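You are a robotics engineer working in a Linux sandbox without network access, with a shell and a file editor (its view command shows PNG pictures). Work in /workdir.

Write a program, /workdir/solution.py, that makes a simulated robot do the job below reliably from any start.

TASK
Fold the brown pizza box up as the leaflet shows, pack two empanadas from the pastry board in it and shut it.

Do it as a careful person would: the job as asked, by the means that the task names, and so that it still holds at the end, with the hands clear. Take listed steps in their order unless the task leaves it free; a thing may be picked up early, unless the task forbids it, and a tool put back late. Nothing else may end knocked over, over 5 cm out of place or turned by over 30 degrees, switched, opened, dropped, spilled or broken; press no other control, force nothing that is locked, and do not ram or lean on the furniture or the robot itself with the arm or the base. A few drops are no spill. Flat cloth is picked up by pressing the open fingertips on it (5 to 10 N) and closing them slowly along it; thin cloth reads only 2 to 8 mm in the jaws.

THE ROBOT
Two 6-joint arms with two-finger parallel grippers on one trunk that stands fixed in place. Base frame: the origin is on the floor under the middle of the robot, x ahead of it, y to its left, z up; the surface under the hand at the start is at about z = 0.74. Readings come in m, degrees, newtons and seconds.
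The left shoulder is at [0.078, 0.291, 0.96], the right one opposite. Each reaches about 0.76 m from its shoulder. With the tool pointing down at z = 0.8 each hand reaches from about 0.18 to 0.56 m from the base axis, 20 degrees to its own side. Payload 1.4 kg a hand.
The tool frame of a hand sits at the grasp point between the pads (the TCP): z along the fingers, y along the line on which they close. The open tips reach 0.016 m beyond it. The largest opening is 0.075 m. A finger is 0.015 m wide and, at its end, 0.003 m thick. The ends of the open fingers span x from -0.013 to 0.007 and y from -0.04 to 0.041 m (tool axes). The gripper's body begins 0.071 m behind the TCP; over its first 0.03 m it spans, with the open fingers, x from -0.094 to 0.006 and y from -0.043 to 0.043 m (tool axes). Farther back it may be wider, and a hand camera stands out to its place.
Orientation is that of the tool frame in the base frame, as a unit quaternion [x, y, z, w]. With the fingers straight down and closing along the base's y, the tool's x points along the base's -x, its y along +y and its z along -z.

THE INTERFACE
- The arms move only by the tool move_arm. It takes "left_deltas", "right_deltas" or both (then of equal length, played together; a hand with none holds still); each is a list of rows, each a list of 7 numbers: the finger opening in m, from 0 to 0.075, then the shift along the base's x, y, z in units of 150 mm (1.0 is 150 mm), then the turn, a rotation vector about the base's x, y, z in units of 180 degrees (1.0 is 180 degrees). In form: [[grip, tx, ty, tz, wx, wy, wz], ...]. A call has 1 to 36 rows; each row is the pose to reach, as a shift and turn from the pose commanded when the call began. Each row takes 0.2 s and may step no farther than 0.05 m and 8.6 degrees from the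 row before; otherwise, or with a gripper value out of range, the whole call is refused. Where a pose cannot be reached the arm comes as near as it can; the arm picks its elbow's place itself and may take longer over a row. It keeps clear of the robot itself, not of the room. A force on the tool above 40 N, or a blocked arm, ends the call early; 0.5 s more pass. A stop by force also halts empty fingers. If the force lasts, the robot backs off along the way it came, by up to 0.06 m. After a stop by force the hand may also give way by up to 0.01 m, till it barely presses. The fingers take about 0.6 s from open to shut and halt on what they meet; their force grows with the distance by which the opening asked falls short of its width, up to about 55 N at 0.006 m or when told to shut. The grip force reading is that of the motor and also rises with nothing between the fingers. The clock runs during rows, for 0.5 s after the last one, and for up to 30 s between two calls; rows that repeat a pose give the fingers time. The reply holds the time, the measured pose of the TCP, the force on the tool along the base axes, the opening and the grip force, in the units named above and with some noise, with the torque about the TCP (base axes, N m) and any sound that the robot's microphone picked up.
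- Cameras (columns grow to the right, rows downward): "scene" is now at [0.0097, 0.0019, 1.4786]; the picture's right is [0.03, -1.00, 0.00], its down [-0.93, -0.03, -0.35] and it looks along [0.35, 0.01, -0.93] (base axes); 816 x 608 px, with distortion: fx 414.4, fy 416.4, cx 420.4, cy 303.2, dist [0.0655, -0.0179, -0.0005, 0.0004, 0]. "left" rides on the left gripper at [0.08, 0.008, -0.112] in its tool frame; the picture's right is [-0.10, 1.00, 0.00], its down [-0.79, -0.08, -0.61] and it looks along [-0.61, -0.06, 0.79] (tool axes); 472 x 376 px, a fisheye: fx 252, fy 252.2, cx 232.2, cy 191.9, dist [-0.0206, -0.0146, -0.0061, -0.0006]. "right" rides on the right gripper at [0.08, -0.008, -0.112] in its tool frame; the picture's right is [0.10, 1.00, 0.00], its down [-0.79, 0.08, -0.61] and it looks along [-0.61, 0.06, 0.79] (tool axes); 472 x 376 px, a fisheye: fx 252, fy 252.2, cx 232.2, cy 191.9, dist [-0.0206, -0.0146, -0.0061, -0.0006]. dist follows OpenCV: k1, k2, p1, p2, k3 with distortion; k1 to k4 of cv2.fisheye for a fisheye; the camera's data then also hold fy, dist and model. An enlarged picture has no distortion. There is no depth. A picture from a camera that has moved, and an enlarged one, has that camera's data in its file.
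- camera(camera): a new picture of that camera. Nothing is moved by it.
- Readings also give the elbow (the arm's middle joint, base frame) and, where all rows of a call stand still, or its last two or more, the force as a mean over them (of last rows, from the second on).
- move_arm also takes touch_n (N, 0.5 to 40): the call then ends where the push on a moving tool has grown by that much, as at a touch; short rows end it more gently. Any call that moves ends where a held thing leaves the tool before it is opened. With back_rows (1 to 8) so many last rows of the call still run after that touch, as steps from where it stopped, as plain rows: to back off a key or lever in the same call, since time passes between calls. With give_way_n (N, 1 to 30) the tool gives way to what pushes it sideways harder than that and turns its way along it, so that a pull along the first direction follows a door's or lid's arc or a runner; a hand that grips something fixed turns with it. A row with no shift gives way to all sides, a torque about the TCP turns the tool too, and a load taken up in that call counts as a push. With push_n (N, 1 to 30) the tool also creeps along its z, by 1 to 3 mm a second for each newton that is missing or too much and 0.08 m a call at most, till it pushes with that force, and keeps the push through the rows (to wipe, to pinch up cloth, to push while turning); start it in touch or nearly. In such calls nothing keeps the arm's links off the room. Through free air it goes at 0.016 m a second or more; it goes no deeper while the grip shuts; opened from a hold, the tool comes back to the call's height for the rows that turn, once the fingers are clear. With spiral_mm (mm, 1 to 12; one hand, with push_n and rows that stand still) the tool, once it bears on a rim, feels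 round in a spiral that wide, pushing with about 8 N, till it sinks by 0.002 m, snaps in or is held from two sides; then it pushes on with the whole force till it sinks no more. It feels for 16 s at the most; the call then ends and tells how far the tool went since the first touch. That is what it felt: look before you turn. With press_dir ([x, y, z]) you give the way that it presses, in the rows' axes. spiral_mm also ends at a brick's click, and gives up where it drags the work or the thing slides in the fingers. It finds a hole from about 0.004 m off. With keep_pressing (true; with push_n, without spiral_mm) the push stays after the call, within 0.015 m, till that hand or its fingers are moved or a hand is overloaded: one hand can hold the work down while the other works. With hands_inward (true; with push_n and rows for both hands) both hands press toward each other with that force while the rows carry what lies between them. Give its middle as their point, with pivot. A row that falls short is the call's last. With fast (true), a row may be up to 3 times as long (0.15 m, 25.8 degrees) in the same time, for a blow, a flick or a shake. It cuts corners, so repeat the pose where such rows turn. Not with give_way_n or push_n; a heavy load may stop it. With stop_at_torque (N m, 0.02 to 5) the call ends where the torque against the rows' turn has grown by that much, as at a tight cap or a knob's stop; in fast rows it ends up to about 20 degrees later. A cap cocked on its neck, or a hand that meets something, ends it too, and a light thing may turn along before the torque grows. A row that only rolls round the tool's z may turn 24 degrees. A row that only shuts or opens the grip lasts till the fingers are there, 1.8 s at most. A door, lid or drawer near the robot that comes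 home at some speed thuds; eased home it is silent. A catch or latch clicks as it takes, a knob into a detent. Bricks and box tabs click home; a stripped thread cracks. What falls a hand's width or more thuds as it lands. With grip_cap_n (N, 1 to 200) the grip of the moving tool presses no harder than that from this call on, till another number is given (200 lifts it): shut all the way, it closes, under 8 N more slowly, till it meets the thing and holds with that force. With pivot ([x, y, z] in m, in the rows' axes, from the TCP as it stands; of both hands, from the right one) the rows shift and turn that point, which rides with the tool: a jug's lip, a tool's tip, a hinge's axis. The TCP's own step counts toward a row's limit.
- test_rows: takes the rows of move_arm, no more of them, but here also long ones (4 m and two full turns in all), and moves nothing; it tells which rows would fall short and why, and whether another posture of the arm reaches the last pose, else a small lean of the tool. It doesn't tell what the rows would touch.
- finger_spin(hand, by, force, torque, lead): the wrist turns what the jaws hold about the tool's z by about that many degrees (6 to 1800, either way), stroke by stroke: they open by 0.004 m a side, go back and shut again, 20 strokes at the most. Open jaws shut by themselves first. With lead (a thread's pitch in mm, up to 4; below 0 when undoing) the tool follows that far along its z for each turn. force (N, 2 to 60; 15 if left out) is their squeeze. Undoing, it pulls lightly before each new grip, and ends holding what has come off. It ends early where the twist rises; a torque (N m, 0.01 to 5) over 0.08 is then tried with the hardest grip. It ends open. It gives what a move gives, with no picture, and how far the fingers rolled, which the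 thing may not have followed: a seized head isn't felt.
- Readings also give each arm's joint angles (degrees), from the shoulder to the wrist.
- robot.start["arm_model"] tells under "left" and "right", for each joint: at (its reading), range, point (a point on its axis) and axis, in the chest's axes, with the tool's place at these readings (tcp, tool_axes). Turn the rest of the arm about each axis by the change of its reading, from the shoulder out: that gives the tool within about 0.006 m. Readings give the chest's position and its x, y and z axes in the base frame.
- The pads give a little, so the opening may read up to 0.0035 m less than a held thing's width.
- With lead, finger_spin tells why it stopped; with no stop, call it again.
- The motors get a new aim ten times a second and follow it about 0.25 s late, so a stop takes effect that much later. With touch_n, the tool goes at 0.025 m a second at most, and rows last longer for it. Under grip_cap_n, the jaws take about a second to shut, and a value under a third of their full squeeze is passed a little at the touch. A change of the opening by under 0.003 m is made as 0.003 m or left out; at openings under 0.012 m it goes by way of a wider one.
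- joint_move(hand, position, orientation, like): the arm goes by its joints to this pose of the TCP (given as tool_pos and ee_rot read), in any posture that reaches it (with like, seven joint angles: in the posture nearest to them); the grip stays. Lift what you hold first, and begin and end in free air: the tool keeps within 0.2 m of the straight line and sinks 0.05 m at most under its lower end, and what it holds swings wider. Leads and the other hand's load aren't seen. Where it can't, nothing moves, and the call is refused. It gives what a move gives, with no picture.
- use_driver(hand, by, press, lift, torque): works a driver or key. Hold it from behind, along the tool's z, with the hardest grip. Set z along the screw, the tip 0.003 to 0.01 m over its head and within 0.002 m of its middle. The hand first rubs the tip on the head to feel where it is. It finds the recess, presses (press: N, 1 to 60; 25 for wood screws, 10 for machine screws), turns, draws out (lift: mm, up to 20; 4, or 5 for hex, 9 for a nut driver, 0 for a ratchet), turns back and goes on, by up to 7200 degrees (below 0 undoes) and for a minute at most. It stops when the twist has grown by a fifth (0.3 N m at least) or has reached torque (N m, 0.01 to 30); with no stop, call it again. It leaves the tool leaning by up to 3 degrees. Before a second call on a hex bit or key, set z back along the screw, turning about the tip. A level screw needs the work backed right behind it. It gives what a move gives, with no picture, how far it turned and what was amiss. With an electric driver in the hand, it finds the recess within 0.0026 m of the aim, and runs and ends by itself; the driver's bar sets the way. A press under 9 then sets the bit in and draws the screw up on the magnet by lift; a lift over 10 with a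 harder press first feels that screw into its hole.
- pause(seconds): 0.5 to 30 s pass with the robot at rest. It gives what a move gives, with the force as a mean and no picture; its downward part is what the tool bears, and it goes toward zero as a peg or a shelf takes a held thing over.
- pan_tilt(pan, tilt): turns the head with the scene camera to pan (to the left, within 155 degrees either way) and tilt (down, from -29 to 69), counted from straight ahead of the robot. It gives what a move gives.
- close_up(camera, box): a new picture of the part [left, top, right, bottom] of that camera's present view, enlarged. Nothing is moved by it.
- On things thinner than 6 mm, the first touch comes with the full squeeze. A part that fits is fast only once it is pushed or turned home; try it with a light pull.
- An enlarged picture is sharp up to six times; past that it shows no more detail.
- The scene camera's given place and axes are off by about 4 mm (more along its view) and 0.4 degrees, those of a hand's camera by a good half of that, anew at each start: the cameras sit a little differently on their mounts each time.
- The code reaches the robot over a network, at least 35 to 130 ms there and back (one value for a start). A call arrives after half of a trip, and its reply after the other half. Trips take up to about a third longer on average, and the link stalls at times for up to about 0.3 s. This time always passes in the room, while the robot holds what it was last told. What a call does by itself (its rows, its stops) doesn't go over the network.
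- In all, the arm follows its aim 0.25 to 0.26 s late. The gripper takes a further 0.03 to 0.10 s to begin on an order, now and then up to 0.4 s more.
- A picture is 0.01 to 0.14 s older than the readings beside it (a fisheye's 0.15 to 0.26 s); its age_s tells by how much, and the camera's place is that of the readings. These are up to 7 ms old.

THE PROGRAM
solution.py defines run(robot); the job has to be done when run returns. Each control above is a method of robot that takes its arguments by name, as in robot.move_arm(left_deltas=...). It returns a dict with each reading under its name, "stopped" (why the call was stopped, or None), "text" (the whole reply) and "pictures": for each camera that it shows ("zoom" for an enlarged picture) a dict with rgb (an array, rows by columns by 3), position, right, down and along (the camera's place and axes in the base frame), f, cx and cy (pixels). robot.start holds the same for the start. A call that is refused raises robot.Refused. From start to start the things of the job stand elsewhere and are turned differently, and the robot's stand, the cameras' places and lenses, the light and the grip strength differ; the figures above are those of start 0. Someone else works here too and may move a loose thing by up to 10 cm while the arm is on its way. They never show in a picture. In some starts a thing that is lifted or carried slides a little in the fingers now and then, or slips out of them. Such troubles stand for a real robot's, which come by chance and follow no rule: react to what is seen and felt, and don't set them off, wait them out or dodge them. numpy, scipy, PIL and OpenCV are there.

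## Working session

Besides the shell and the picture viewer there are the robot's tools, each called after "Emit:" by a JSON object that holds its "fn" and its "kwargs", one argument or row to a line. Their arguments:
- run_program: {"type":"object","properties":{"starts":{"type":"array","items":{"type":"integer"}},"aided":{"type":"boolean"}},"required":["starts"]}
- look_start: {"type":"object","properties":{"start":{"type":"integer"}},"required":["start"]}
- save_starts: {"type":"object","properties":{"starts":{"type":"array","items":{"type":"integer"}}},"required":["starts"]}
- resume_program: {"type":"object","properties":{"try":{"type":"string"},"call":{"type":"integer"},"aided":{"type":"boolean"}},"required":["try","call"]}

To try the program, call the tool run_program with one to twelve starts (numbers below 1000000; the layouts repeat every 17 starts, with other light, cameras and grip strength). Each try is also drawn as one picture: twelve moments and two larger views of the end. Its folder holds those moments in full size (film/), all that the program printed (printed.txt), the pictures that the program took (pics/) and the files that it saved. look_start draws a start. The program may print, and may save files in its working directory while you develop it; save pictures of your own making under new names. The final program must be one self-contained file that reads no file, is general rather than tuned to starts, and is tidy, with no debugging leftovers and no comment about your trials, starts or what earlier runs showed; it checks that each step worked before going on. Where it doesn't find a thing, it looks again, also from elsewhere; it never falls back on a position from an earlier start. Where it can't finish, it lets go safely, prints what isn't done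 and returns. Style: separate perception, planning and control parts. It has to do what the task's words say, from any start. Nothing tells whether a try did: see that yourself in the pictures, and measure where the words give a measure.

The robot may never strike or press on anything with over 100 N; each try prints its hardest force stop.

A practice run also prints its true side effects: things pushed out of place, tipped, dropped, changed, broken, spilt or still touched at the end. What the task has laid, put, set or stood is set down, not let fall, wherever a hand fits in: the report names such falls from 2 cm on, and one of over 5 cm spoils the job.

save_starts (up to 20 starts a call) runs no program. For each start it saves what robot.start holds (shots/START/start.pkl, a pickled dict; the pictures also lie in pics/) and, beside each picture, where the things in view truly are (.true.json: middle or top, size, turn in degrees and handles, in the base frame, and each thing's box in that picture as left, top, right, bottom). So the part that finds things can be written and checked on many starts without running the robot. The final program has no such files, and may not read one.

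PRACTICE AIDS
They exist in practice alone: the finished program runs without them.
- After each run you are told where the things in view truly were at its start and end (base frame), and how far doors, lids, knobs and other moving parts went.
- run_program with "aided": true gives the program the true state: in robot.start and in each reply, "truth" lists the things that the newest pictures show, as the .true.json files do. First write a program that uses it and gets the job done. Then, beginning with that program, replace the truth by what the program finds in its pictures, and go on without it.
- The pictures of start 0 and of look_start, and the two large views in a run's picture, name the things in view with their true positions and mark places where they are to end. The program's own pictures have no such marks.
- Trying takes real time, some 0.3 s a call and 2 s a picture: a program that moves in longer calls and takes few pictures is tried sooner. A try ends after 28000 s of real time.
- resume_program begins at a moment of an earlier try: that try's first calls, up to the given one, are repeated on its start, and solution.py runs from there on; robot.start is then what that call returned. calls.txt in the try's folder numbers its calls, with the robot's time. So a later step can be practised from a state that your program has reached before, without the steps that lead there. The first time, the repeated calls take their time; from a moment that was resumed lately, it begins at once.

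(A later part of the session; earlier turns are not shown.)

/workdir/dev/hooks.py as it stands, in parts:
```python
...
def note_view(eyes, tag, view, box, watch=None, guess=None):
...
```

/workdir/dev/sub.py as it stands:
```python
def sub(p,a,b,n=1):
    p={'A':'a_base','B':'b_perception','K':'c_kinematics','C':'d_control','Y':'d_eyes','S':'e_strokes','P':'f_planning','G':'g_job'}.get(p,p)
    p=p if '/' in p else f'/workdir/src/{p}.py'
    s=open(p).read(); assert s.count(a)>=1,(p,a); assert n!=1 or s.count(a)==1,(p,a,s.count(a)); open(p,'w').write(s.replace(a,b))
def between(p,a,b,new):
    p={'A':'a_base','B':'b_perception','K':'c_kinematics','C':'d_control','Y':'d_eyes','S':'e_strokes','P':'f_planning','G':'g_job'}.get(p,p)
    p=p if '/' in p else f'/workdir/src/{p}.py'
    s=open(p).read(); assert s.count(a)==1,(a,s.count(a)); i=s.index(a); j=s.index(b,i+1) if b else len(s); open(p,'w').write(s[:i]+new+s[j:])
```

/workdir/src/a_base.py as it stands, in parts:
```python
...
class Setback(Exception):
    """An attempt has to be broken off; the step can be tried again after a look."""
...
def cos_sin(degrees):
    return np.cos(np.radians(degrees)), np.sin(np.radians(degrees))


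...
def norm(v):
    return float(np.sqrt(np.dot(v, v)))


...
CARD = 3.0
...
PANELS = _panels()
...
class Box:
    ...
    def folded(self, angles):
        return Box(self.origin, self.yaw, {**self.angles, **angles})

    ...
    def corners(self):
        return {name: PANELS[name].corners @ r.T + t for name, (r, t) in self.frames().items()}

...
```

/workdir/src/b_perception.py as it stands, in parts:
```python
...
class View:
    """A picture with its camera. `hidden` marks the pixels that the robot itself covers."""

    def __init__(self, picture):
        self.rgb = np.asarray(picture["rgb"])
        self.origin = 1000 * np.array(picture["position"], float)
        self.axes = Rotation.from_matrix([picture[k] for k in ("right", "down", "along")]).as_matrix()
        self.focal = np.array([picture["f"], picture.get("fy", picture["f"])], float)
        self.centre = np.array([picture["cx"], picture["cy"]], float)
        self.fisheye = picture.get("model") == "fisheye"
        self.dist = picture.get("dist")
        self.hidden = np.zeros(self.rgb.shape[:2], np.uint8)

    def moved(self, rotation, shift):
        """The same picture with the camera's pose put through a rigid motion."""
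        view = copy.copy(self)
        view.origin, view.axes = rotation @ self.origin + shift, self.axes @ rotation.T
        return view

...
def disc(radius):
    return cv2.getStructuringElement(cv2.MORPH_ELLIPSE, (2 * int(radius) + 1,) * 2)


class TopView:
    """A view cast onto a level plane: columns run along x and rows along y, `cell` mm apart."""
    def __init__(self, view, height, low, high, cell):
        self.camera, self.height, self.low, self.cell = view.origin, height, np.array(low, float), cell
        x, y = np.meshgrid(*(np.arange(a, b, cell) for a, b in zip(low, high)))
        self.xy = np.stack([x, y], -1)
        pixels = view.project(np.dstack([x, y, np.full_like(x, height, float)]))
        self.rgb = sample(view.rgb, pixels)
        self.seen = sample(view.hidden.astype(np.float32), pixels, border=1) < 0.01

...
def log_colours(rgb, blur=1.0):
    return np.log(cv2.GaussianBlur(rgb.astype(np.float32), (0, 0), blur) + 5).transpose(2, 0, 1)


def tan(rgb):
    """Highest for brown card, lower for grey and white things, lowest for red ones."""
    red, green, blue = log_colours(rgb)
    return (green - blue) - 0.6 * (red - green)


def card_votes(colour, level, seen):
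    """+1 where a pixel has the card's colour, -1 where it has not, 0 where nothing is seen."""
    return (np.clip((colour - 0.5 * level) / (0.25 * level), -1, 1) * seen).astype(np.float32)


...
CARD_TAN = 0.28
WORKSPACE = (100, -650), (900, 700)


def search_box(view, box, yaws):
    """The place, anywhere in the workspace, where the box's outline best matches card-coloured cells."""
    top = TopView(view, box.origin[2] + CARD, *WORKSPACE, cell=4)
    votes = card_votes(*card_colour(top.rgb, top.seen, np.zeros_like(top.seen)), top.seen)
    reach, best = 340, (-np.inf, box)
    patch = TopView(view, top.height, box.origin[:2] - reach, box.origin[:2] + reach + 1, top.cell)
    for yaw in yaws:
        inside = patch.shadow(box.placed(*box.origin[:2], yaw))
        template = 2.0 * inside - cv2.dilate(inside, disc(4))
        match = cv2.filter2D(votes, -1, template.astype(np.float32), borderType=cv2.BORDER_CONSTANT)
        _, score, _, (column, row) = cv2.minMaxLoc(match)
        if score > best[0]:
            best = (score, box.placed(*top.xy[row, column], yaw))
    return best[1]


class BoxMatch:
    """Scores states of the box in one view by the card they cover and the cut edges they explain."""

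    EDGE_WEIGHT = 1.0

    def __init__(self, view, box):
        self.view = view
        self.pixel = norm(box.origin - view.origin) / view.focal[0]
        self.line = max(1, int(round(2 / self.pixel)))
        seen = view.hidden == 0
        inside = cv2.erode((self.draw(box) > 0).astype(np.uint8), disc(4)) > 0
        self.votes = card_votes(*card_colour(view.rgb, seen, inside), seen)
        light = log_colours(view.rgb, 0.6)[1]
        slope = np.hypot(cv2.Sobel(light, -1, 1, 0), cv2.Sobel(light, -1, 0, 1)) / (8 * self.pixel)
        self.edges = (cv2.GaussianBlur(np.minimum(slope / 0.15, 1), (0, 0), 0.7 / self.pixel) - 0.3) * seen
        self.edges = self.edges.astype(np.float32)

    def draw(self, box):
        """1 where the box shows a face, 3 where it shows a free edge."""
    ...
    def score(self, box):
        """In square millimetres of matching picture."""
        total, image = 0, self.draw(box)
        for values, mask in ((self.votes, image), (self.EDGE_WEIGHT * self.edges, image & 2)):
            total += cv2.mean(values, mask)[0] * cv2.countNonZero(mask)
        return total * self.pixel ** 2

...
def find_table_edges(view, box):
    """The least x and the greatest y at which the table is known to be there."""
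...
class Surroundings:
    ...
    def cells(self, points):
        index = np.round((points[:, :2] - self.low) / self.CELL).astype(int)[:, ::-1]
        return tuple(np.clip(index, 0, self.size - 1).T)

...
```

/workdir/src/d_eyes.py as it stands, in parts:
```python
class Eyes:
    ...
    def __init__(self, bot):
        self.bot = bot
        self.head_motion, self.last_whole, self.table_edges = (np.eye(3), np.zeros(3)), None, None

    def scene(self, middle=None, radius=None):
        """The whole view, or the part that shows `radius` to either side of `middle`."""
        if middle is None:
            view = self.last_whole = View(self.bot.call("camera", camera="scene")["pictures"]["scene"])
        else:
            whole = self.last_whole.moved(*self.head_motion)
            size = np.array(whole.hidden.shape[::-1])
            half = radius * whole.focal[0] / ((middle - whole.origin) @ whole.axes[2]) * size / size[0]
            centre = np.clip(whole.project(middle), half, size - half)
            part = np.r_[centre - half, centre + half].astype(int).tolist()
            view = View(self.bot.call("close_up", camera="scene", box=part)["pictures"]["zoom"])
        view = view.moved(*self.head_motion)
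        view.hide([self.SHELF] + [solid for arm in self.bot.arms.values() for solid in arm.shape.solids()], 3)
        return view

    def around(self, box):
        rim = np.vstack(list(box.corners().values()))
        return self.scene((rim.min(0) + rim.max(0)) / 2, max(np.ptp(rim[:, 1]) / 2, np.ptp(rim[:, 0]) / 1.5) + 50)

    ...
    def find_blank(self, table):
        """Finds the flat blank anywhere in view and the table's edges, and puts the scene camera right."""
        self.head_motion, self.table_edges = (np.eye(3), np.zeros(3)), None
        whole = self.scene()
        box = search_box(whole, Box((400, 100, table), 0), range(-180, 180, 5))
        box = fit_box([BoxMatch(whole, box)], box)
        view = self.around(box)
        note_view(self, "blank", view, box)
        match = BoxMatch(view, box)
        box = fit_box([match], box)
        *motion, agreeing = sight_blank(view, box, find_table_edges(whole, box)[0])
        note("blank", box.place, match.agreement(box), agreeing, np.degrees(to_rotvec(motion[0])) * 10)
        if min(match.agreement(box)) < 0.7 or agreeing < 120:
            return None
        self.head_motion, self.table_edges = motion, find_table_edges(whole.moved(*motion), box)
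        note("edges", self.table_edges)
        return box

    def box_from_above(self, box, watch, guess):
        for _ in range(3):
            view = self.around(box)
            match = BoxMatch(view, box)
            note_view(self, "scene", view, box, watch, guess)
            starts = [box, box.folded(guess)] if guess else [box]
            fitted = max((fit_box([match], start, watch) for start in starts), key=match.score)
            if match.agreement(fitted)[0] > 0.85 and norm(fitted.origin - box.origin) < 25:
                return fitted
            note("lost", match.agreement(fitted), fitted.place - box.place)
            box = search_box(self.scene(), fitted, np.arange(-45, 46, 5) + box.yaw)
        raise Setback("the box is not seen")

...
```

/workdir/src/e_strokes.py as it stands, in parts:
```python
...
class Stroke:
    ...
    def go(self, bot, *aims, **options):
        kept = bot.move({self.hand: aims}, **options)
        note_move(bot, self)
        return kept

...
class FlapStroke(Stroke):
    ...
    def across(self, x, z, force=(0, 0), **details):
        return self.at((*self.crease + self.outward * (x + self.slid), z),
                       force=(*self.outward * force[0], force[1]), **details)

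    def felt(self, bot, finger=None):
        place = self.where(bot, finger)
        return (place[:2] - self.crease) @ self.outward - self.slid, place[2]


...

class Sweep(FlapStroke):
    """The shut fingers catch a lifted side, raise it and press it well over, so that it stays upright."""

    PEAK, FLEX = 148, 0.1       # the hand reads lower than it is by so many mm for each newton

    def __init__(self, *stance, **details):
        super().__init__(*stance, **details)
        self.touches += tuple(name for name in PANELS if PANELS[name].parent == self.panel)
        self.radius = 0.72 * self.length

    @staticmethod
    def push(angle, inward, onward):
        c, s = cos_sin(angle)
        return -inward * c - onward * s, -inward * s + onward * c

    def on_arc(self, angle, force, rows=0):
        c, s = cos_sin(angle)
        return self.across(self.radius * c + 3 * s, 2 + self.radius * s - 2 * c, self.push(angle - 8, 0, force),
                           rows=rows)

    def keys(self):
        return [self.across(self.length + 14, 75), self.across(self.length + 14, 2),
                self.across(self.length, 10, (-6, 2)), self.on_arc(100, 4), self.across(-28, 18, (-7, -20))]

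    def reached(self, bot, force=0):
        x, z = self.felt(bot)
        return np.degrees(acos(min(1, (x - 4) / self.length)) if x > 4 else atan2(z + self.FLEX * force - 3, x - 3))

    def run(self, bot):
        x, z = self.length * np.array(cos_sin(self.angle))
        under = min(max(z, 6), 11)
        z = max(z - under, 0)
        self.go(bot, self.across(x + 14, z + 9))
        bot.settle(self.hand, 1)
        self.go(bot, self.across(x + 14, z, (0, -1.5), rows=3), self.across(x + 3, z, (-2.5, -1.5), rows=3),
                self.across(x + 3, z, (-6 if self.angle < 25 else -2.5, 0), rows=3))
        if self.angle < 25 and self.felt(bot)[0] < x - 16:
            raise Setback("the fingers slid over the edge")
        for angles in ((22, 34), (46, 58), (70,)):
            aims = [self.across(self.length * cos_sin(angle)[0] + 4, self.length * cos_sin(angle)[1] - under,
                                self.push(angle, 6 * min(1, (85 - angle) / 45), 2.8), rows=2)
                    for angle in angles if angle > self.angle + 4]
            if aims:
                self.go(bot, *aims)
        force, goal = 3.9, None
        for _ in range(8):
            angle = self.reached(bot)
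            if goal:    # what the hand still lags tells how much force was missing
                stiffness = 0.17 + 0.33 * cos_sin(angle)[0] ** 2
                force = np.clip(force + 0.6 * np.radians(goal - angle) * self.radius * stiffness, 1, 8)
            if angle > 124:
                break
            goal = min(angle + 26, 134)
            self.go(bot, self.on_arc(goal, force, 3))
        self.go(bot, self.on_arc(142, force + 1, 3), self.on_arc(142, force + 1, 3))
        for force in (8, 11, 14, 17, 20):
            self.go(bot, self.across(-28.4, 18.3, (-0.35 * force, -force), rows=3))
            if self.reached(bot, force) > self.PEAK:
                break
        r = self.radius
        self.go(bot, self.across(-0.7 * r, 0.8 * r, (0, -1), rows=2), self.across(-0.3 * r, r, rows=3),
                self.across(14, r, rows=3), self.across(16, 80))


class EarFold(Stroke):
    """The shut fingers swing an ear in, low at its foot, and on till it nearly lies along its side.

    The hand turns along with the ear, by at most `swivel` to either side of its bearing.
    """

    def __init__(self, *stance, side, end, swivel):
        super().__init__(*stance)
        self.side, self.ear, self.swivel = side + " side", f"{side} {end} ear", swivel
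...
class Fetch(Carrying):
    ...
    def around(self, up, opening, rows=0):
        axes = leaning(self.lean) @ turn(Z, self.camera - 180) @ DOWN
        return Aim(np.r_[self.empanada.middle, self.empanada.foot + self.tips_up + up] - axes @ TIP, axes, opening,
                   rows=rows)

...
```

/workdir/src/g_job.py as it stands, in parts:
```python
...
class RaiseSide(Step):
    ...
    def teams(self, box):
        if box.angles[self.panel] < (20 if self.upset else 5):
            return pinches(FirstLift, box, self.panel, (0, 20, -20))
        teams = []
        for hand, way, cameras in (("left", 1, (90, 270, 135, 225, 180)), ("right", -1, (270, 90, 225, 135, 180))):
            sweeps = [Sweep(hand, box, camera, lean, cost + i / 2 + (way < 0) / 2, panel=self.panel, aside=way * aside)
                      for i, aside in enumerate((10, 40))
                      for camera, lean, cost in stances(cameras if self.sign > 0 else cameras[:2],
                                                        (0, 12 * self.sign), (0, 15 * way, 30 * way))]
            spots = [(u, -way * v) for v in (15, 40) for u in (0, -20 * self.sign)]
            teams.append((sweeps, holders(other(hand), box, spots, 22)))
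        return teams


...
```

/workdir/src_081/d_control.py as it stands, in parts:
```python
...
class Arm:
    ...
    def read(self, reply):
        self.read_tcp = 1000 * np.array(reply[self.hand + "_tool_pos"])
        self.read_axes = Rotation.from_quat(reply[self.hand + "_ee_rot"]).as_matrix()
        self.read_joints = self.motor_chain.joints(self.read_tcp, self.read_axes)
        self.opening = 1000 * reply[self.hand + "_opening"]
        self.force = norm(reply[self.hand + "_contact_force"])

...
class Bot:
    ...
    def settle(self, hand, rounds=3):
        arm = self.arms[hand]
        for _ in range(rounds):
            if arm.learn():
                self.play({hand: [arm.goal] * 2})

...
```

```bash
cd /workdir && grep -n "card_colour\|card_votes\|CARD_TAN\|tan(" src/*.py; sed -n 285,457p src/b_perception.py; cat dev/dry2.py
```

```text
src/b_perception.py:95:def tan(rgb):
src/b_perception.py:101:def card_votes(colour, level, seen):
src/b_perception.py:106:def card_colour(rgb, seen, card):
src/b_perception.py:108:    colour = tan(rgb)
src/b_perception.py:110:    return colour - (level - CARD_TAN), CARD_TAN
src/b_perception.py:113:CARD_TAN = 0.28
src/b_perception.py:120:    votes = card_votes(*card_colour(top.rgb, top.seen, np.zeros_like(top.seen)), top.seen)
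src/b_perception.py:144:        self.votes = card_votes(*card_colour(view.rgb, seen, inside), seen)
src/b_perception.py:363:        inside, outside = (self._sample(tan(self.top.rgb), outline + np.outer(ways, outward))
src/b_perception.py:372:    golden = np.float32(np.maximum(tan(top.rgb), 0) * top.seen)
        a, b = ((view.project(p) - view.centre) @ spin.T + view.centre + slides[:, None] for p in (inner, outer))
        usable = sample(view.hidden.astype(np.float32), b, border=1) < 0.01
        scores = (np.clip(sample(image, a) - sample(image, b), -1, 2) * usable).sum(1)
        if scores.max() > best[0]:
            right, down = slides[scores.argmax()] / view.focal
            rotation = from_rotvec(np.array([down, -right, -np.radians(roll)]) @ view.axes)
            best = (scores.max(), view.moved(rotation, view.origin - rotation @ view.origin))
    return best[1]


@dataclass(eq=False)
class Empanada:
    middle: np.ndarray      # x, y
    yaw: float              # of its long axis, with the crimp to the left
    foot: float             # the height of what it lies on


EMPANADA_HEIGHT, BOARD_HEIGHT = 30, 14


def _empanada_shape():
    """Points on an empanada's body and along its crimp; x runs along it, y toward the crimp."""
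    along, around = np.meshgrid(np.radians(np.linspace(-88, 88, 17)), np.radians(np.arange(0, 360, 20)))
    girth, arc = np.cos(along) ** 0.8, np.linspace(0, np.pi, 24)
    body = np.dstack([46 * np.sin(along), 20.5 * girth * (1 + np.cos(around)) - 23,
                      10 + girth * np.sin(around) * np.where(around < np.pi, 20, 10)])
    return body.reshape(-1, 3), np.c_[49.5 * np.cos(arc), 42.5 * np.sin(arc) - 21, np.full(len(arc), 12)]


class EmpanadaMatch:
    """Finds the empanada near a place by the outline of its golden body and by its pale, beaded crimp.

    Places and directions on the table are complex numbers here.
    """

    BODY, CRIMP = _empanada_shape()

    def __init__(self, view, ground, near):
        self.ground, self.top = ground, TopView(view, ground + EMPANADA_HEIGHT / 2, near - 110, near + 110, cell=1.5)
        _, green, blue = log_colours(self.top.rgb, 0.7)
        light, colour = ((cv2.Sobel(a, -1, 1, 0) + 1j * cv2.Sobel(a, -1, 0, 1)) / 8 * self.top.seen
                         for a in (green, cv2.GaussianBlur(green - blue, (0, 0), 0.7)))
        self.edges = 3 * colour ** 2 / (abs(colour) ** 2 + 0.015 ** 2) + 1.2 * light ** 2 / (abs(light) ** 2 + 0.03 ** 2)
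        squares = light ** 2 + colour ** 2
        total, *one_way = (cv2.GaussianBlur(a, (0, 0), 2)
                           for a in (abs(light) ** 2 + abs(colour) ** 2, squares.real, squares.imag))
        self.beads = (np.log(np.sqrt(np.maximum(total - np.hypot(*one_way), 0)) + 0.01)
                      + 2.2 * np.maximum(green, np.percentile(green, 75) - 0.5))
        _, yaw, *middle = max(self._best_near(near, yaw, 28, 3.5) for yaw in range(0, 360, 8))
        _, yaw, *middle = max(self._best_near(middle, yaw + more, 4, 1) for more in range(-6, 7, 2))
        self.best = Empanada(np.array(middle), yaw, ground)

    def _sample(self, image, places):
        return sample(np.float32(image), (np.dstack([places.real, places.imag]) - self.top.low) / self.top.cell)

    def _lines(self, middle, yaw):
        """The body's outline with its outward directions, and the crimp, as the camera would see them."""
        body, crimp = (self.top.cast(points @ turn(Z, yaw).T + (*middle, self.ground)) for points in (self.BODY, self.CRIMP))
        hull = cv2.convexHull(np.float32(body))[:, 0] @ (1, 1j)
        way = np.r_[0, np.cumsum(abs(np.roll(hull, -1) - hull))]
        outline = np.interp(np.arange(48) * way[-1] / 48, way, np.r_[hull, hull[0]])
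        along = np.roll(outline, -1) - np.roll(outline, 1)
        return outline, -1j * along / abs(along), crimp @ (1, 1j)

    def _edge_along(self, outline, outward):
        edges = self._sample(self.edges.real, outline) - 1j * self._sample(self.edges.imag, outline)
        return (edges * outward ** 2).real.mean(1)

    def _best_near(self, middle, yaw, reach, step):
        outline, outward, crimp = self._lines(middle, yaw)
        shifts = np.array(list(itertools.product(np.arange(-reach, reach + 1, step), repeat=2)))
        moves = shifts @ [[1], [1j]]
        scores = self._edge_along(outline + moves, outward) + self._sample(self.beads, crimp + moves).mean(1)
        return scores.max(), yaw, *(middle + shifts[scores.argmax()])

    def convincing(self):
        """Whether the outline is clear, and the body more golden than what lies around it."""
        outline, outward, _ = self._lines(self.best.middle, self.best.yaw)
        inside, outside = (self._sample(tan(self.top.rgb), outline + np.outer(ways, outward))
                           for ways in ((-4, -9, -14), (13,)))
        return (self._edge_along(outline, outward)[0] > 1.2
                and np.percentile(inside, 75) > max(0.28, np.median(outside) + 0.19))


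def find_empanadas(view, ground):
    """The empanadas in the workspace, taken to lie on something `ground` high."""
    top = TopView(view, ground + EMPANADA_HEIGHT / 2, *WORKSPACE, cell=3)
    golden = np.float32(np.maximum(tan(top.rgb), 0) * top.seen)
    spots, found = cv2.GaussianBlur(golden, (0, 0), 3) - 0.5 * cv2.blur(golden, (35, 35)), []
    for _ in range(6):
        spot = top.xy[np.unravel_index(spots.argmax(), spots.shape)]
        match = EmpanadaMatch(view, ground, spot)
        if match.convincing() and all(norm(match.best.middle - e.middle) > 40 for e in found):
            found.append(match.best)
        along, across, _ = np.moveaxis((top.xy - match.best.middle) @ turn(Z, match.best.yaw)[:2], -1, 0)
        spots[(np.hypot(along / 65, across / 35) < 1) | (np.linalg.norm(top.xy - spot, axis=2) < 25)] = -1
    return found


def find_table_edges(view, box):
    """The least x and the greatest y at which the table is known to be there."""
    def lines(axis, low, high):
        top = TopView(view, box.origin[2], low, high, cell=2)
        red, green, _ = log_colours(top.rgb, 0.8)
        masked = ~top.seen | (cv2.dilate(top.shadow(box), disc(5)) > 0) | (green > np.log(150))
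        green, redness, masked, places = (a.T if axis else a for a in (green, red - green, masked, top.xy[..., axis]))
        steps = np.abs(green[:, 4:] - green[:, :-4]) + 2 * np.abs(redness[:, 4:] - redness[:, :-4])
        steps, masked = cv2.dilate(steps, np.ones((1, 3))), cv2.dilate(masked.astype(np.uint8), np.ones((1, 7))) > 0
        return [(place, np.percentile(step[~mask], 35))
                for place, step, mask in zip(places[0, 2:], steps.T, masked.T[2:]) if (~mask).sum() > 40]

    rim = np.vstack(list(box.corners().values()))
    low, high = rim.min(0), rim.max(0)
    near = lines(0, (100, -300), (max(box.origin[0] - 50, 300), 400))
    nearest = max([x - 4 for x, step in near if step > 0.6], default=min(near[0][0] if near else np.inf, low[0] + 20))
    left = lines(1, (nearest + 30, high[1] - 20), (nearest + 350, max(high[1] + 50, 680)))
    return nearest, min([y for y, step in left if step > 0.23], default=left[-1][0] if left else high[1])


class Surroundings:
    """A map of how high things other than the box stand on the table, and of where the table is."""

    CELL = 4
    LEAN = 4.0      # a standing leaflet rises at most so many mm for each mm behind its foot

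    def __init__(self, view, box, empanadas, nearest, leftmost):
        self.table, self.nearest, self.leftmost = box.origin[2], nearest, leftmost
        top = TopView(view, self.table, *WORKSPACE, self.CELL)
        self.low, self.size = top.low, np.array(top.seen.shape)
        (red, green, _), card = log_colours(top.rgb), top.shadow(box)
        on_card = (card > 0) & top.seen
        around = (cv2.dilate(card, disc(10)) > cv2.dilate(card, disc(3))) & top.seen
        light, redness = ((np.median(a[around]) + np.median(a[on_card])) / 2 for a in (green, red - green))
        pale = (green > light) & (red - green < min(redness, np.median((red - green)[on_card]) + 0.08))
        standing_out = cv2.morphologyEx(np.where(top.seen, green, 9).astype(np.float32), cv2.MORPH_TOPHAT, disc(14)) > 0.6
        things = ((pale | standing_out) & top.seen & (cv2.dilate(card, disc(2)) == 0)
                  & (top.xy[..., 0] > nearest + 8) & (top.xy[..., 1] < leftmost))
        things = cv2.morphologyEx(things.astype(np.uint8), cv2.MORPH_OPEN, disc(1))
        count, labels = cv2.connectedComponents(things)
        self.heights, (self.food, self.board) = np.zeros(labels.shape, np.float32), np.zeros((2, *labels.shape), bool)
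        for label in range(1, count):
            blob = (labels == label).astype(np.uint8)
            area, hull = blob.sum() * self.CELL ** 2, blob.copy()
            cv2.fillConvexPoly(hull, cv2.convexHull(cv2.findNonZero(blob)), 1)
            food = any(hull[self.cells(e.middle[None])] for e in empanadas)
            if area > 40000 or (blob[:, -1].sum() > 20 and not food):
                behind_foot = np.cumsum(np.maximum.accumulate(blob, 1), 1) * self.CELL
                self.heights = np.maximum(self.heights, np.minimum(behind_foot * self.LEAN, 285), dtype=np.float32)
            elif area > 12000 or food:
                self.food |= hull > 0
                self.board |= (hull > 0) & (area > 12000)
            elif area > 400:
                self.heights = np.maximum(self.heights, blob * np.float32(110))
        self._padded = {}

    def padded(self, margin, at_food):
        if (margin, at_food) not in self._padded:
            heights = np.maximum(self.heights, self.food * np.float32(0 if at_food else BOARD_HEIGHT + EMPANADA_HEIGHT))
            self._padded[margin, at_food] = cv2.dilate(heights, disc(np.ceil(margin / self.CELL)))
        return self._padded[margin, at_food]

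    def cells(self, points):
        index = np.round((points[:, :2] - self.low) / self.CELL).astype(int)[:, ::-1]
        return tuple(np.clip(index, 0, self.size - 1).T)

    def clear_of(self, points, margin, at_food=False):
        heights = self.padded(margin, at_food)[self.cells(points)]
        return not np.any((heights > 0) & (points[:, 2] - self.table < heights + margin / 2))

    def on_table(self, points, margin):
        """Whether those of the points that lie at the table's height have the table under them."""
        low = points[points[:, 2] < self.table + 4]
        return bool(np.all((low[:, 0] > self.nearest + margin) & (low[:, 1] < self.leftmost - margin)))
"""dry run: python3 dev/dry2.py START... ; perfect arms, predicted box"""
import re,sys,os,pickle,json,time,numpy as np
sys.path.insert(0,'/workdir/dev'); import build
def one(st):
    os.makedirs(f'/tmp/dry/{st}',exist_ok=True); os.chdir(f'/tmp/dry/{st}'); open('log.txt','w')
    G={'__name__':'__main__'}; exec(compile(build.dev(dict(views=False)),'solution.py','exec'),G); g=type('g',(),G)
    start=pickle.load(open(f'/workdir/shots/{st}/start.pkl','rb')); T=json.load(open(f'/workdir/shots/{st}/pics/000_scene.true.json'))['things']
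    tb=[t for t in T if t['name']=='brown pizza box'][0]
    W=dict(box=g.Box((1000*tb['centre'][0],1000*tb['centre'][1],740),tb['yaw']),stroke=None,t=0,pics=0,gap=(99,0))
    W['emp']=[g.Empanada(1000*np.array(t['centre'][:2]),t['yaw']%180,754) for t in T if t['name']=='empanada']
    class Refused(Exception): pass
    class Fake:
        def __init__(s): s.start=start; s.Refused=Refused
        def __getattr__(s,name):
            def f(**k):
                bot=sys._getframe(1).f_locals['self']; r=dict(text='',stopped=None)
                if name=='move_arm': W['t']+=0.6+0.2*len(k.get('left_deltas') or k['right_deltas'])
                r['clock']=W['t']
                for n,a in bot.arms.items():
                    l=a.motor_chain.linkage(a.goal[0]-a.offsets-a.give(a.goal[0],a.goal[2])); r[n+'_contact_force']=a.goal[2][:3]; r[n+'_tool_pos']=l.tcp/1000; r[n+'_ee_rot']=g.Rotation.from_matrix(l.axes).as_quat()
                    kind=type(W['stroke']).__name__
                    r[n+'_opening']=(a.goal[1] if a.goal[1]>=0 else {'FirstLift':63,'Fetch':44,'Place':44}.get(kind,9))/1000
                    if kind=='Curl' and a.goal[1]==50: r[n+'_opening']=(W['stroke'].inset+W['stroke'].underside(0,W['stroke'].angle+6,W['stroke'].length)[0])/1000
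                if type(W['stroke']).__name__=='FrontWall' and bot.arms['right'].goal[1]<0 and bot.arms['right'].goal[2][2]<-15: r['text']='heard: click, click'
                return r
            return f
    play=g.Bot.play
    def play2(self,paths,cap=None):
        N=max(map(len,paths.values()))
        for i in range(0,N,2):
            sh=[a.shapes(*x)[1] for n,a in self.arms.items() for x in [paths[n][min(i,len(paths[n])-1)] if n in paths else a.goal]]
            gap=sh[0].gap(sh[1]); sg=min(s.shelf_gap for s in sh)
            if gap<8 or sg<-5: G['note']('CLOSE',round(gap),round(min(sg,99)),W['stroke']); break
        return play(self,paths,cap)
    g.Bot.play=play2
    E=g.Eyes
    import glob,cv2
    whole=None
    for p in sorted(glob.glob('/workdir/runs/07[1-9]*/views/00*.pkl')):
        if int(p.split('/')[3].split('start')[1])%17==st:
            d=G['_load'](p)
            if d['tag']=='whole':
                whole=d['view']; whole.rgb=cv2.imdecode(whole.rgb,1); bits,shape=whole.hidden; whole.hidden=np.unpackbits(bits)[:shape[0]*shape[1]].reshape(shape); W['box']=d['box']; break
    def scene(self,*a):
        if whole: return whole
        v=g.View(start['pictures']['scene']); arms=[g.Arm(h,start) for h in g.HANDS]
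        v.hide([E.SHELF]+[s for a in arms for s in a.shape.solids()],3); return v
    def cp(b): return g.Box(b.origin,b.yaw,b.angles)
    def pic(x): W['pics']+=1; return x
    def fb(self,table): self.table_edges=g.find_table_edges(scene(self),W['box']); return pic(cp(W['box']))
    E.find_blank=fb
    E.box_from_above=lambda self,*a,**k: pic(cp(W['box']))
    E.box_from_hand=lambda self,*a,**k: pic(cp(W['box']))
    E.sight_hand=lambda self,h,box: pic([(self.bot.arms[h].joints-self.bot.arms[h].offsets,self.bot.arms[h].pose.tcp+0.01,self.bot.arms[h].pose.axes)])
    box0=W['box']; emp0=list(W['emp'])
    def table(self,box,*a):
        if 'sur' not in W: W['sur']=g.Surroundings(scene(self),box0,emp0,*self.table_edges)
        return pic((list(W['emp']),W['sur']))
    E.table=table; E.empanada_under=lambda self,h,e,*a: pic(e)
    def after(cls,fn):
        run=cls.run
        def r(self,bot,*a): W['stroke']=self; out=run(self,bot,*a); fn(self); return out
        cls.run=r
    def fold(d): W['box']=W['box'].folded(d)
    after(g.FirstLift,lambda s: fold({s.panel:18 if 'wall' not in s.panel and 'side' not in s.panel else 10}))
    after(g.Curl,lambda s: fold({s.panel:90 if s.panel!='flap' and s.angle>22 else s.angle*1.3+5}))
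    after(g.Sweep,lambda s: fold({s.panel:86,**{e:-20 for e in s.touches[1:]}}))
    after(g.EarFold,lambda s: fold({s.ear:87,s.side:76}))
    after(g.Straighten,lambda s: fold({s.panel:86}))
    after(g.FrontWall,lambda s: fold(g.CloseFront.result))
    after(g.RaiseLid,lambda s: fold({'back wall':31}))
    def moved(s): W['box']=W['box'].placed(*s.way[-1].place)
    after(g.Drag,moved); after(g.Tow,moved)
    after(g.Fetch,lambda s: W.update(emp=[e for e in W['emp'] if e is not s.empanada]))
    after(g.Place,lambda s: W['emp'].append(g.Empanada(s.box.point((*s.spot,0))[:2],s.box.yaw+90,743)))
    after(g.LidPush,lambda s: fold(g.ShutLid.result))
    t0=time.time(); G['run'](Fake()); log=open('log.txt').read().split('\n')
    print('start',st,'whole' if whole else 'startpic',f"calls {G['_S']['n']} pics {W['pics']} robot {W['t']:.0f}s cpu {time.time()-t0:.0f}s")
    for l in log:
        if any(k in l for k in ('SETBACK','relocation','CLOSE','cpu','route','Error','GAVE')): print('   ',re.sub(r'\((Drag|Tow).*\) \[',r'\1 [',l)[:130])
for st in sys.argv[1:]: one(int(st))
```

```bash
cd /workdir && cat > /tmp/ed1.py <<'EOF'
exec(open('/workdir/dev/sub.py').read())
sub('B','''    """A picture with its camera. `hidden` marks the pixels that the robot itself covers."""
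''','''    """A picture with its camera. `hidden` marks the pixels that the robot itself covers."""

    card_tan = None     # how tan the card looks to this camera, if that is known
''')
between('B','def card_votes','WORKSPACE =','''def card_votes(colour, card, seen):
    """+1 where a pixel is about as tan as the card, -1 where it is not, 0 where nothing is seen."""
    return np.float32(np.clip((colour - card + 0.14) / 0.07, -1, 1) * seen)


''')
between('B','def search_box','    reach, best = 340','''def search_box(view, box, yaws, within=np.inf):
    """The place, `within` that far of the box's, where its outline best matches card-coloured cells."""
    top = TopView(view, box.origin[2] + CARD, *WORKSPACE, cell=4)
    colour, too_far = tan(top.rgb), np.linalg.norm(top.xy - box.origin[:2], axis=2) > within
    votes = card_votes(colour, view.card_tan or np.percentile(colour[top.seen], 93), top.seen)
''')
sub('B','''cv2.minMaxLoc(match)''','''cv2.minMaxLoc(match, np.uint8(~too_far))''')
between('B','''    EDGE_WEIGHT = 1.0
''','''        light = log_colours(view.rgb, 0.6)[1]''','''    def __init__(self, view, box):
        self.view = view
        self.pixel = norm(box.origin - view.origin) / view.focal[0]
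        self.line = max(1, int(round(2 / self.pixel)))
        colour, seen = tan(view.rgb), view.hidden == 0
        inside = seen & (cv2.erode(self.draw(box), disc(4)) > 0)
        self.card_tan = view.card_tan or (np.median(colour[inside]) if inside.sum() > 200 else np.percentile(colour, 93))
        self.votes = card_votes(colour, self.card_tan, seen)
''')
sub('B','(self.EDGE_WEIGHT * self.edges, image & 2)','(self.edges, image & 2)')
sub('Y','''        self.head_motion, self.last_whole, self.table_edges = (np.eye(3), np.zeros(3)), None, None
''','''        self.last_whole = None
        self.forget()

    def forget(self):
        self.head_motion, self.table_edges, self.card_tan = (np.eye(3), np.zeros(3)), None, None
''')
sub('Y','''        view = view.moved(*self.head_motion)
''','''        view = view.moved(*self.head_motion)
        view.card_tan = self.card_tan
''')
sub('Y','''    def around(self, box):
        rim = np.vstack(list(box.corners().values()))
''','''    def around(self, *boxes):
        rim = np.vstack([corners for box in boxes for corners in box.corners().values()])
''')
sub('Y','''        self.head_motion, self.table_edges = (np.eye(3), np.zeros(3)), None
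''','''        self.forget()
''')
sub('Y','''        self.head_motion, self.table_edges = motion, find_table_edges(whole.moved(*motion), box)
''','''        self.head_motion, self.card_tan = motion, match.card_tan
        self.table_edges = find_table_edges(whole.moved(*motion), box)
''')
sub('Y','''            view = self.around(box)
            match = BoxMatch(view, box)
            note_view(self, "scene", view, box, watch, guess)
            starts = [box, box.folded(guess)] if guess else [box]
''','''            starts = [box, box.folded(guess)] if guess else [box]
            view = self.around(*starts)
            match = BoxMatch(view, box)
            note_view(self, "scene", view, box, watch, guess)
''')
sub('Y','np.arange(-45, 46, 5) + box.yaw)','np.arange(-45, 46, 5) + box.yaw, within=170)')
EOF
python3 /tmp/ed1.py && cat dev/sw.py && python3 dev/sw.py '081*' | cut -c1-330 | head -70
```

```text
import sys,re,glob
for f in sorted(glob.glob(f'/workdir/runs/{sys.argv[1]}/log.txt')):
    ang={}; line=None
    for l in open(f):
        for k,v in re.findall(r' ([NF]S)=(-?\d+)',l.split('TRUE')[-1]): ang[k]=v
        if 'strokes (Sweep' in l: line=[f.split('/')[3][-2:],l.split()[0],re.sub(r'[ .]+',' ',l.split('Sweep')[1].strip())]
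        elif line and 'Sweep' in l and 'tip' in l:
            t,g,F=[list(map(float,x.split())) for x in re.findall(r'\[([^\]]*)\]',l)[:3]]; s=1 if t[0]>0 else -1
            line.append(f"{s*t[0]-81.5:.0f},{t[2]:.0f}({-s*F[0]:.0f},{F[2]:.0f})={ang.get('FS' if s>0 else 'NS')}")
        elif line and ('LOOK' in l or 'SETBACK' in l): print(' '.join(line[:3]+line[4:]), 'SB' if 'SETB' in l else ''); line=None
35 150 (left, 90, [12 0 ]), Hold(right, 270, [-20 -10 ])) 45,2(6,0)=7 41,16(7,-1)=26 35,25(4,-2)=41 30,30(3,-1)=50 16,38(4,1)=72 -3,38(4,0)=100 -20,30(4,-2)=131 -24,28(3,-3)=137 -26,26(3,-8)=141 -26,25(4,-11)=144 -27,23(5,-14)=147 -28,22(6,-17)=151 -30,18(7,-20)=159 19,81(-0,0)=89 
35 215 (right, 270, [-12 -30 ]), Hold(left, 135, [ 0 10 ])) SB
35 246 (right, 270, [ 0 -30 ]), Hold(left, 135, [15 10 ])) 46,4(6,0)=25 40,13(7,-1)=38 33,21(4,-2)=53 32,21(3,-1)=54 16,29(4,2)=78 -1,30(4,0)=102 -11,26(4,-2)=123 -15,23(3,-3)=132 -17,22(4,-4)=136 -14,18(3,-8)=139 -13,16(4,-11)=140 -12,16(5,-14)=142 -12,15(6,-17)=143 -12,15(7,-20)=145 14,81(0,0)=84 
36 158 (left, 90, [ 0 30 ]), Hold(right, 270, [-20 -25 ])) 46,1(6,0)=15 40,14(7,-1)=33 35,21(4,-2)=45 26,28(3,-1)=60 9,34(4,1)=85 -4,34(4,-1)=103 -17,29(4,-2)=128 -20,26(4,-4)=135 -20,25(3,-8)=137 -19,25(4,-11)=140 -20,25(5,-14)=143 -21,23(6,-17)=144 -22,23(7,-20)=147 16,80(-0,0)=85 
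36 226 (right, 270, [-12 -30 ]), Hold(left, 135, [ 0 10 ])) 43,2(6,0)=16 40,10(7,-1)=26 36,16(4,-2)=37 36,17(3,-1)=38 32,21(3,2)=45 26,26(5,2)=56 -33,55(7,2)=58 -36,21(3,-3)=51 -26,4(3,-8)=51 17,77(0,0)=51 
36 265 (right, 270, [-12 -30 ]), Hold(left, 135, [ 0 10 ])) 29,24(2,0)=52 19,28(4,-2)=66 11,31(3,-1)=78 -5,32(4,-1)=104 -18,26(3,-2)=129 -21,24(4,-3)=136 -24,22(3,-8)=141 -25,21(4,-11)=144 -26,20(5,-14)=148 16,80(0,0)=84 
38 175 (left, 90, [0 0 ]), Hold(right, 320, [-20 -25 ])) 46,1(6,0)=12 41,15(7,-1)=32 35,22(4,-2)=45 29,27(3,-1)=55 12,35(4,1)=80 -4,35(4,-1)=102 -17,29(4,-2)=126 -21,26(4,-4)=135 -23,25(3,-8)=138 -23,23(4,-11)=142 -23,23(5,-14)=144 -23,22(6,-17)=147 -26,20(7,-20)=149 16,81(-0,0)=86 
38 236 (right, 270, [ 0 -15 ]), Hold(left, 135, [15 25 ])) 47,1(6,0)=8 44,13(7,-1)=23 38,22(4,-2)=38 34,27(3,-1)=47 22,35(4,2)=66 4,39(4,1)=93 -12,34(4,-1)=116 -21,28(4,-3)=135 SB
38 278 (right, 270, [-12 -30 ]), Hold(left, 135, [ 0 10 ])) 12,29(2,0)=77 -11,34(4,0)=114 -22,28(3,-2)=135 -24,26(3,-3)=138 -27,24(3,-8)=143 -29,22(4,-11)=148 -31,19(5,-14)=154 17,80(0,0)=87 
39 175 (left, 270, [ 0 30 ]), Hold(right, 230, [-20 -25 ])) 43,8(6,0)=13 38,16(7,-1)=25 28,26(4,-2)=41 21,30(3,-1)=51 -2,40(4,0)=84 -19,38(3,-2)=108 -20,34(3,-2)=111 -26,27(4,-4)=130 -27,25(3,-8)=135 -25,25(4,-11)=136 -25,24(5,-14)=139 -27,21(6,-17)=142 -27,21(7,-20)=144 20,89(-0,0)=82 
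39 282 (right, 270, [-12 -30 ]), Hold(left, 135, [ 0 10 ])) 44,1(6,0)=12 42,10(7,-1)=21 38,16(4,-2)=32 37,18(3,-1)=35 34,21(3,2)=42 31,24(5,3)=47 22,30(7,3)=64 -54,70(8,1)=50 -34,20(4,-4)=50 -25,4(3,-8)=50 18,76(0,0)=50 
39 323 (right, 270, [-12 -15 ]), Hold(left, 135, [15 25 ])) 28,21(3,0)=54 21,26(4,-2)=66 12,28(3,-1)=79 -0,29(4,0)=99 -9,27(4,-2)=118 -16,23(4,-3)=133 -17,21(4,-4)=136 -18,20(3,-8)=140 -20,20(4,-11)=143 -20,19(5,-14)=146 -22,17(6,-17)=150 -24,14(7,-20)=160 SB
41 154 (left, 135, [ 0 15 ]), Hold(right, 230, [-20 -25 ])) 45,2(6,0)=10 41,16(7,-1)=30 36,23(4,-2)=41 27,30(3,-1)=56 11,37(4,1)=80 -2,38(4,-1)=99 -18,32(4,-2)=125 -21,26(4,-4)=135 -15,20(3,-8)=135 -13,20(4,-11)=136 -11,20(5,-14)=138 -12,19(6,-17)=140 -13,18(7,-20)=140 18,84(-0,0)=82 
41 220 (right, 270, [-12 -30 ]), Hold(left, 135, [ 0 10 ])) 43,1(6,0)=14 40,7(7,-1)=22 36,16(4,-2)=34 36,16(3,-1)=34 32,21(3,2)=44 26,26(5,2)=55 3,34(7,2)=89 -18,30(6,-2)=124 -25,25(5,-5)=138 -28,23(3,-8)=143 -30,22(4,-11)=147 22,71(0,0)=82 
44 145 (left, 90, [ 0 30 ]), Hold(right, 180, [ 0 -25 ])) 47,2(6,0)=12 42,15(7,-1)=29 33,25(4,-2)=47 25,31(3,-1)=60 11,36(4,1)=80 -5,35(4,-1)=103 -20,26(4,-2)=134 -20,25(4,-3)=136 -18,23(3,-8)=138 -19,21(4,-11)=140 -19,21(5,-14)=142 -19,20(6,-17)=144 -20,19(7,-20)=146 15,80(-0,0)=84 
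44 229 (left, 90, [ 0 15 ]), Hold(right, 230, [ 0 -25 ])) 46,1(6,0)=15 41,11(7,-1)=28 33,21(4,-2)=42 29,25(3,-1)=50 17,33(4,1)=70 1,36(4,0)=91 -6,31(4,-2)=103 -19,25(4,-3)=128 -22,23(5,-4)=136 -24,21(3,-8)=141 -25,20(4,-11)=143 -26,19(5,-14)=146 17,80(0,0)=82 
45 146 (left, 90, [0 0 ]), Hold(right, 320, [-20 -25 ])) 45,1(6,0)=12 41,14(7,-1)=30 38,20(4,-2)=38 29,28(3,-1)=54 15,34(4,1)=74 -4,36(4,0)=102 -17,31(4,-2)=124 -22,27(4,-4)=135 -23,25(3,-8)=138 -24,24(4,-11)=142 -23,24(5,-14)=144 -24,23(6,-17)=146 -26,21(7,-20)=149 18,81(-0,0)=87 
45 211 (right, 270, [-12 -30 ]), Hold(left, 135, [ 0 10 ])) 44,2(6,0)=14 41,10(7,-1)=24 37,17(4,-2)=33 35,20(3,-1)=39 32,22(3,2)=45 31,23(6,2)=47 28,25(7,3)=52 1,36(8,2)=94 -51,42(7,-3)=53 SB
45 254 (right, 270, [-12 -15 ]), Hold(left, 135, [15 25 ])) 26,24(3,0)=58 18,28(4,-2)=70 12,29(3,-1)=79 -3,30(4,-1)=104 -12,26(4,-2)=124 -17,22(4,-4)=136 -20,21(3,-8)=141 -20,20(4,-11)=144 -22,19(5,-14)=147 -23,17(6,-17)=152 SB
50 148 (left, 90, [0 0 ]), Hold(right, 270, [-20 -25 ])) 46,1(6,0)=14 40,14(7,-1)=32 31,26(4,-2)=51 24,30(3,-1)=62 7,35(4,1)=87 -7,34(4,-1)=106 -19,29(4,-2)=128 -21,26(4,-4)=135 -23,25(3,-8)=138 -24,24(4,-11)=142 -24,23(5,-14)=144 -24,23(6,-17)=146 -26,21(7,-20)=148 19,83(-0,0)=86 
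50 211 (right, 270, [ 0 -15 ]), Hold(left, 135, [15 10 ])) 46,2(6,0)=14 44,7(7,-1)=19 38,17(4,-2)=36 36,20(3,-1)=41 29,26(3,2)=54 10,34(5,2)=83 -8,33(5,-1)=108 -20,26(4,-3)=134 -21,25(4,-4)=137 -23,23(3,-8)=141 -24,22(4,-11)=143 -26,21(5,-14)=147 -27,19(6,-17)=151 18,76(0,0)=87 
```

```bash
cd /workdir && cat > /tmp/ed2.py <<'EOF'
exec(open('/workdir/dev/sub.py').read())
between('S','class Sweep(FlapStroke)','class EarFold','''class Sweep(FlapStroke):
    """The shut fingers catch a lifted side, raise it and press it well over, so that it stays upright."""

    FLEX = 0.1      # the hand reads lower than it is by so many mm for each newton

    def __init__(self, *stance, **details):
        super().__init__(*stance, **details)
        self.touches += tuple(name for name in PANELS if PANELS[name].parent == self.panel)
        self.radius, self.peak = 0.72 * self.length, 153 if self.angle > 70 else 149

    @staticmethod
    def push(angle, inward, onward):
        c, s = cos_sin(angle)
        return -inward * c - onward * s, -inward * s + onward * c

    def at_edge(self, angle, under, force, rows):
        c, s = cos_sin(angle)
        return self.across(self.length * c + 4, self.length * s - under, force, rows=rows)

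    def on_arc(self, angle, force, rows=0):
        c, s = cos_sin(angle)
        return self.across(self.radius * c + 3 * s, 2 + self.radius * s - 2 * c, self.push(max(angle - 8, 78), 0, force),
                           rows=rows)

    def keys(self):
        return [self.across(self.length + 14, 75), self.across(self.length + 14, 2), self.at_edge(45, 11, (-8, -1), 0),
                self.on_arc(110, 6), self.on_arc(142, 6), self.across(-28, 18, (-7, -20)), self.across(16, 80)]

    def reached(self, bot, force=0):
        x, z = self.felt(bot)
        if x < 15 and np.hypot(x, z) > self.length + 6:
            raise Setback("the fingers slipped off the side")
        return np.degrees(acos(min(1, (x - 4) / self.length)) if x > 4 else atan2(z + self.FLEX * force - 3, x - 3))

    def run(self, bot):
        self.catch_edge(bot)
        self.swing_over(bot)
        for force in (8, 11, 14, 17, 20):
            self.go(bot, self.across(-28.4, 18.3, (-min(0.55 * force, 7), -force), rows=3))
            if self.reached(bot, force) > self.peak:
                break
        r = self.radius
        self.go(bot, self.across(-0.7 * r, 0.8 * r, (0, -1), rows=2), self.across(-0.3 * r, r, rows=3),
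                self.across(14, r, rows=3), self.across(16, 80))

    def catch_edge(self, bot):
        x, z = self.length * np.array(cos_sin(self.angle))
        under = min(max(z, 6), 11)
        z = max(z - under, 0)
        self.go(bot, self.across(x + 14, z + 9))
        bot.settle(self.hand, 1)
        self.go(bot, self.across(x + 14, z, (0, -1.5), rows=3), self.across(x + 3, z, (-2.5, -1.5), rows=3),
                self.across(x + 3, z, (-6 if self.angle < 25 else -2.5, 0), rows=3))
        if self.angle < 25 and self.felt(bot)[0] < x - 16:
            raise Setback("the fingers slid over the edge")
        for angles in ((22, 34), (46, 58)):
            if angles[-1] > self.angle + 4:
                self.go(bot, *(self.at_edge(angle, under, self.push(angle, 6 * min(1, (85 - angle) / 45), 2.8), 2)
                               for angle in angles if angle > self.angle + 4))
        for force in (3.3, 5, 6.5, 8) if self.angle < 66 else ():
            self.go(bot, self.at_edge(70, under, (-force, -1), 3))
            if self.reached(bot) > 52:
                break

    def swing_over(self, bot):
        force, goal = 3.9, None
        for _ in range(8):
            angle = self.reached(bot)
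            if goal:    # what the hand still lags tells how much force was missing
                stiffness = 0.17 + 0.33 * cos_sin(angle)[0] ** 2
                force = np.clip(force + 0.6 * np.radians(goal - angle) * self.radius * stiffness, 1, 6.5)
            if angle > 124:
                return self.go(bot, *[self.on_arc(142, force + 1, 3)] * 2)
            goal = min(angle + 26, 134)
            self.go(bot, self.on_arc(goal, force, 3))
        raise Setback("the side does not go over")


''')
sub('G','''                                                        (0, 12 * self.sign), (0, 15 * way, 30 * way))]
            spots = [(u, -way * v) for v in (15, 40) for u in (0, -20 * self.sign)]''','''                                                        (0, 6 * self.sign), (0, 15 * way, 30 * way))]
            spots = [(-u * self.sign, -way * v) for v in (15, 40) for u in (0, 20, 35)]''')
EOF
python3 /tmp/ed2.py; python3 dev/fw.py '081*' 8 | cut -c1-420; grep -h "FirstLift.*\|GLANCE right.*IW" runs/081_start4[45]/log.txt | grep "IW\|WT" | cut -c1-170 | tail -30
```

```text
35 491 (right, 180, [-12 0 ] +2,-1=0/3/8 +0,+0=10/13/22 -7,-2=18/17/27 +6,-1=78/12/20 
36 509 (right, 180, [-12 0 ] +3,-0=0/1/6 -2,+0=9/9/15 -12,-2=16/13/20 +0,-0=76/10/16 
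38 532 (right, 180, [-12 0 ] +3,+0=0/12/6 -3,-3=9/7/14 -14,-5=16/13/19 -4,+4=71/11/17 
39 590 (right, 180, [-12 0 ] +1,+0=0/9/9 -0,-0=10/11/23 -10,-1=17/14/27 +2,+0=77/10/20 
41 516 (right, 180, [-25 0 ] +1,-1=-1/2/5 -6,-7=8/10/13 -17,-8=14/15/18 -5,-3=73/13/15 
41 607 (right, 180, [-25 0 ] +6,-2=65/58/12 +18,-1=53/58/12 +18,-1=53/58/12 +13,-7=49/57/12 
41 690 (right, 180, [-25 0 ] +6,-4=19/53/10 +11,-4=24/53/10 +10,-5=24/58/12 +16,-3=24/58/12 
41 777 (right, 180, [-25 0 ] +6,-1=20/54/10 +10,-3=25/54/10 +9,-4=26/59/12 +19,-2=25/58/12 
41 862 (right, 180, [-25 0 ] +7,-2=15/54/11 +11,-4=23/54/11 +12,-4=25/58/12 +18,-2=25/58/12 
41 949 (right, 180, [-25 0 ] +8,-4=22/56/10 +11,-3=24/56/10 +10,-3=25/58/12 +18,-2=25/58/12 
41 1034 (right, 180, [-25 0 ] +7,-3=16/53/11 +12,-2=25/53/11 +11,-6=25/58/12 +19,-4=25/58/12 
44 542 (right, 180, [-12 0 ] +1,-2=0/4/5 -0,-2=10/17/16 -9,-3=17/22/20 +0,-2=74/17/15 
45 461 (right, 180, [-12 0 ] +2,-2=0/1/10 -0,-4=10/9/22 -10,-8=17/14/29 +2,-4=77/8/21 
50 492 (right, 180, [-25 0 ] +2,+1=0/4/5 -3,-5=8/12/14 -14,-5=14/18/19 +0,-2=75/15/15 
450 633s    FirstLift l tip [   1.2 -140.4    4.4] goal [   0 -140    2] F [  0   0 -25] R21 o60 IW=1 WT=1 |341,239,-15
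452 636s    FirstLift l tip [   1.8 -132.6   12.9] goal [   0 -136   15] F [  0   0 -25] R27 o36 WT=2 |343,243,-15
466 654s    FirstLift l tip [   4.1 -141.2    4.5] goal [   0 -141    2] F [  0   0 -25] R23 o59 WT=3 |342,239,-15
468 656s    FirstLift l tip [   2.8 -138.2   15.3] goal [   0 -137   15] F [  0   0 -25] R26 o47 FFE=88 IW=16 WT=20 |344,243,-15
470 660s    FirstLift l tip [  5.9 -56.2  73.9] goal [  0 -57  75] F [0 0 0] R7 o75 FBE=84 FFE=87 IW=1 NBE=87 WT=4 |344,244,-15
482 675s    FirstLift l tip [   3.9 -140.     4.2] goal [   0 -140    2] F [  0   0 -25] R22 o60 IW=2 WT=5 |343,241,-15
484 676s    FirstLift l tip [   3.1 -137.3   15.5] goal [   0 -136   15] F [  0   0 -25] R30 o50 FFE=91 IW=17 WT=22 |344,242,-15
486 680s    FirstLift l tip [  4.5 -55.7  72.6] goal [  0 -56  75] F [0 0 0] R7 o74 FFE=87 IW=2 WT=5 |344,244,-15
500 696s    FirstLift l tip [   4.5 -140.8    4.6] goal [   0 -141    2] F [  0   0 -26] R23 o58 IW=3 WT=6 |344,241,-15
502 698s    FirstLift l tip [   3.1 -138.1   15.2] goal [   0 -137   15] F [  0   0 -26] R30 o48 FFE=90 IW=18 WT=22 |344,242,-15
504 702s    FirstLift l tip [  5.9 -54.5  73.3] goal [  0 -56  75] F [0 0 0] R7 o75 FFE=87 IW=3 NFE=88 WT=5 |344,244,-15
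520 720s    FirstLift l tip [   1.1 -137.2   14.4] goal [   0 -137   15] F [  0   0 -26] R29 o43 IW=18 WT=18 |346,246,-15
522 723s    FirstLift l tip [  7.  -53.7  73.7] goal [  0 -55  75] F [0 0 0] R8 o75 IW=5 WT=4 |346,246,-15
618 828s    FirstLift l tip [  9.4 200.   73.8] goal [ 11 200  75] F [0 0 0] R7 o74 WT=80 |354,121,5
455 612s    FirstLift r tip [ -18.4 -139.2   -1. ] goal [ -15 -140    2] F [  0   0 -27] R30 o60 WT=1 |390,86,6
458 616s    FirstLift r tip [ -16.7 -141.1   14.5] goal [ -15 -135   16] F [  0   0 -27] R30 o43 IW=30 WT=6 |390,86,6
460 620s    FirstLift r tip [-17.1 -53.8  68.8] goal [-15 -55  75] F [0 0 0] R13 o75 IW=10 WT=1 |391,89,5
536 708s    FirstLift l tip [ 11.1 198.6  73.3] goal [ 12 200  75] F [0 0 0] R7 o75 FW=19 WT=88 |390,85,5
```

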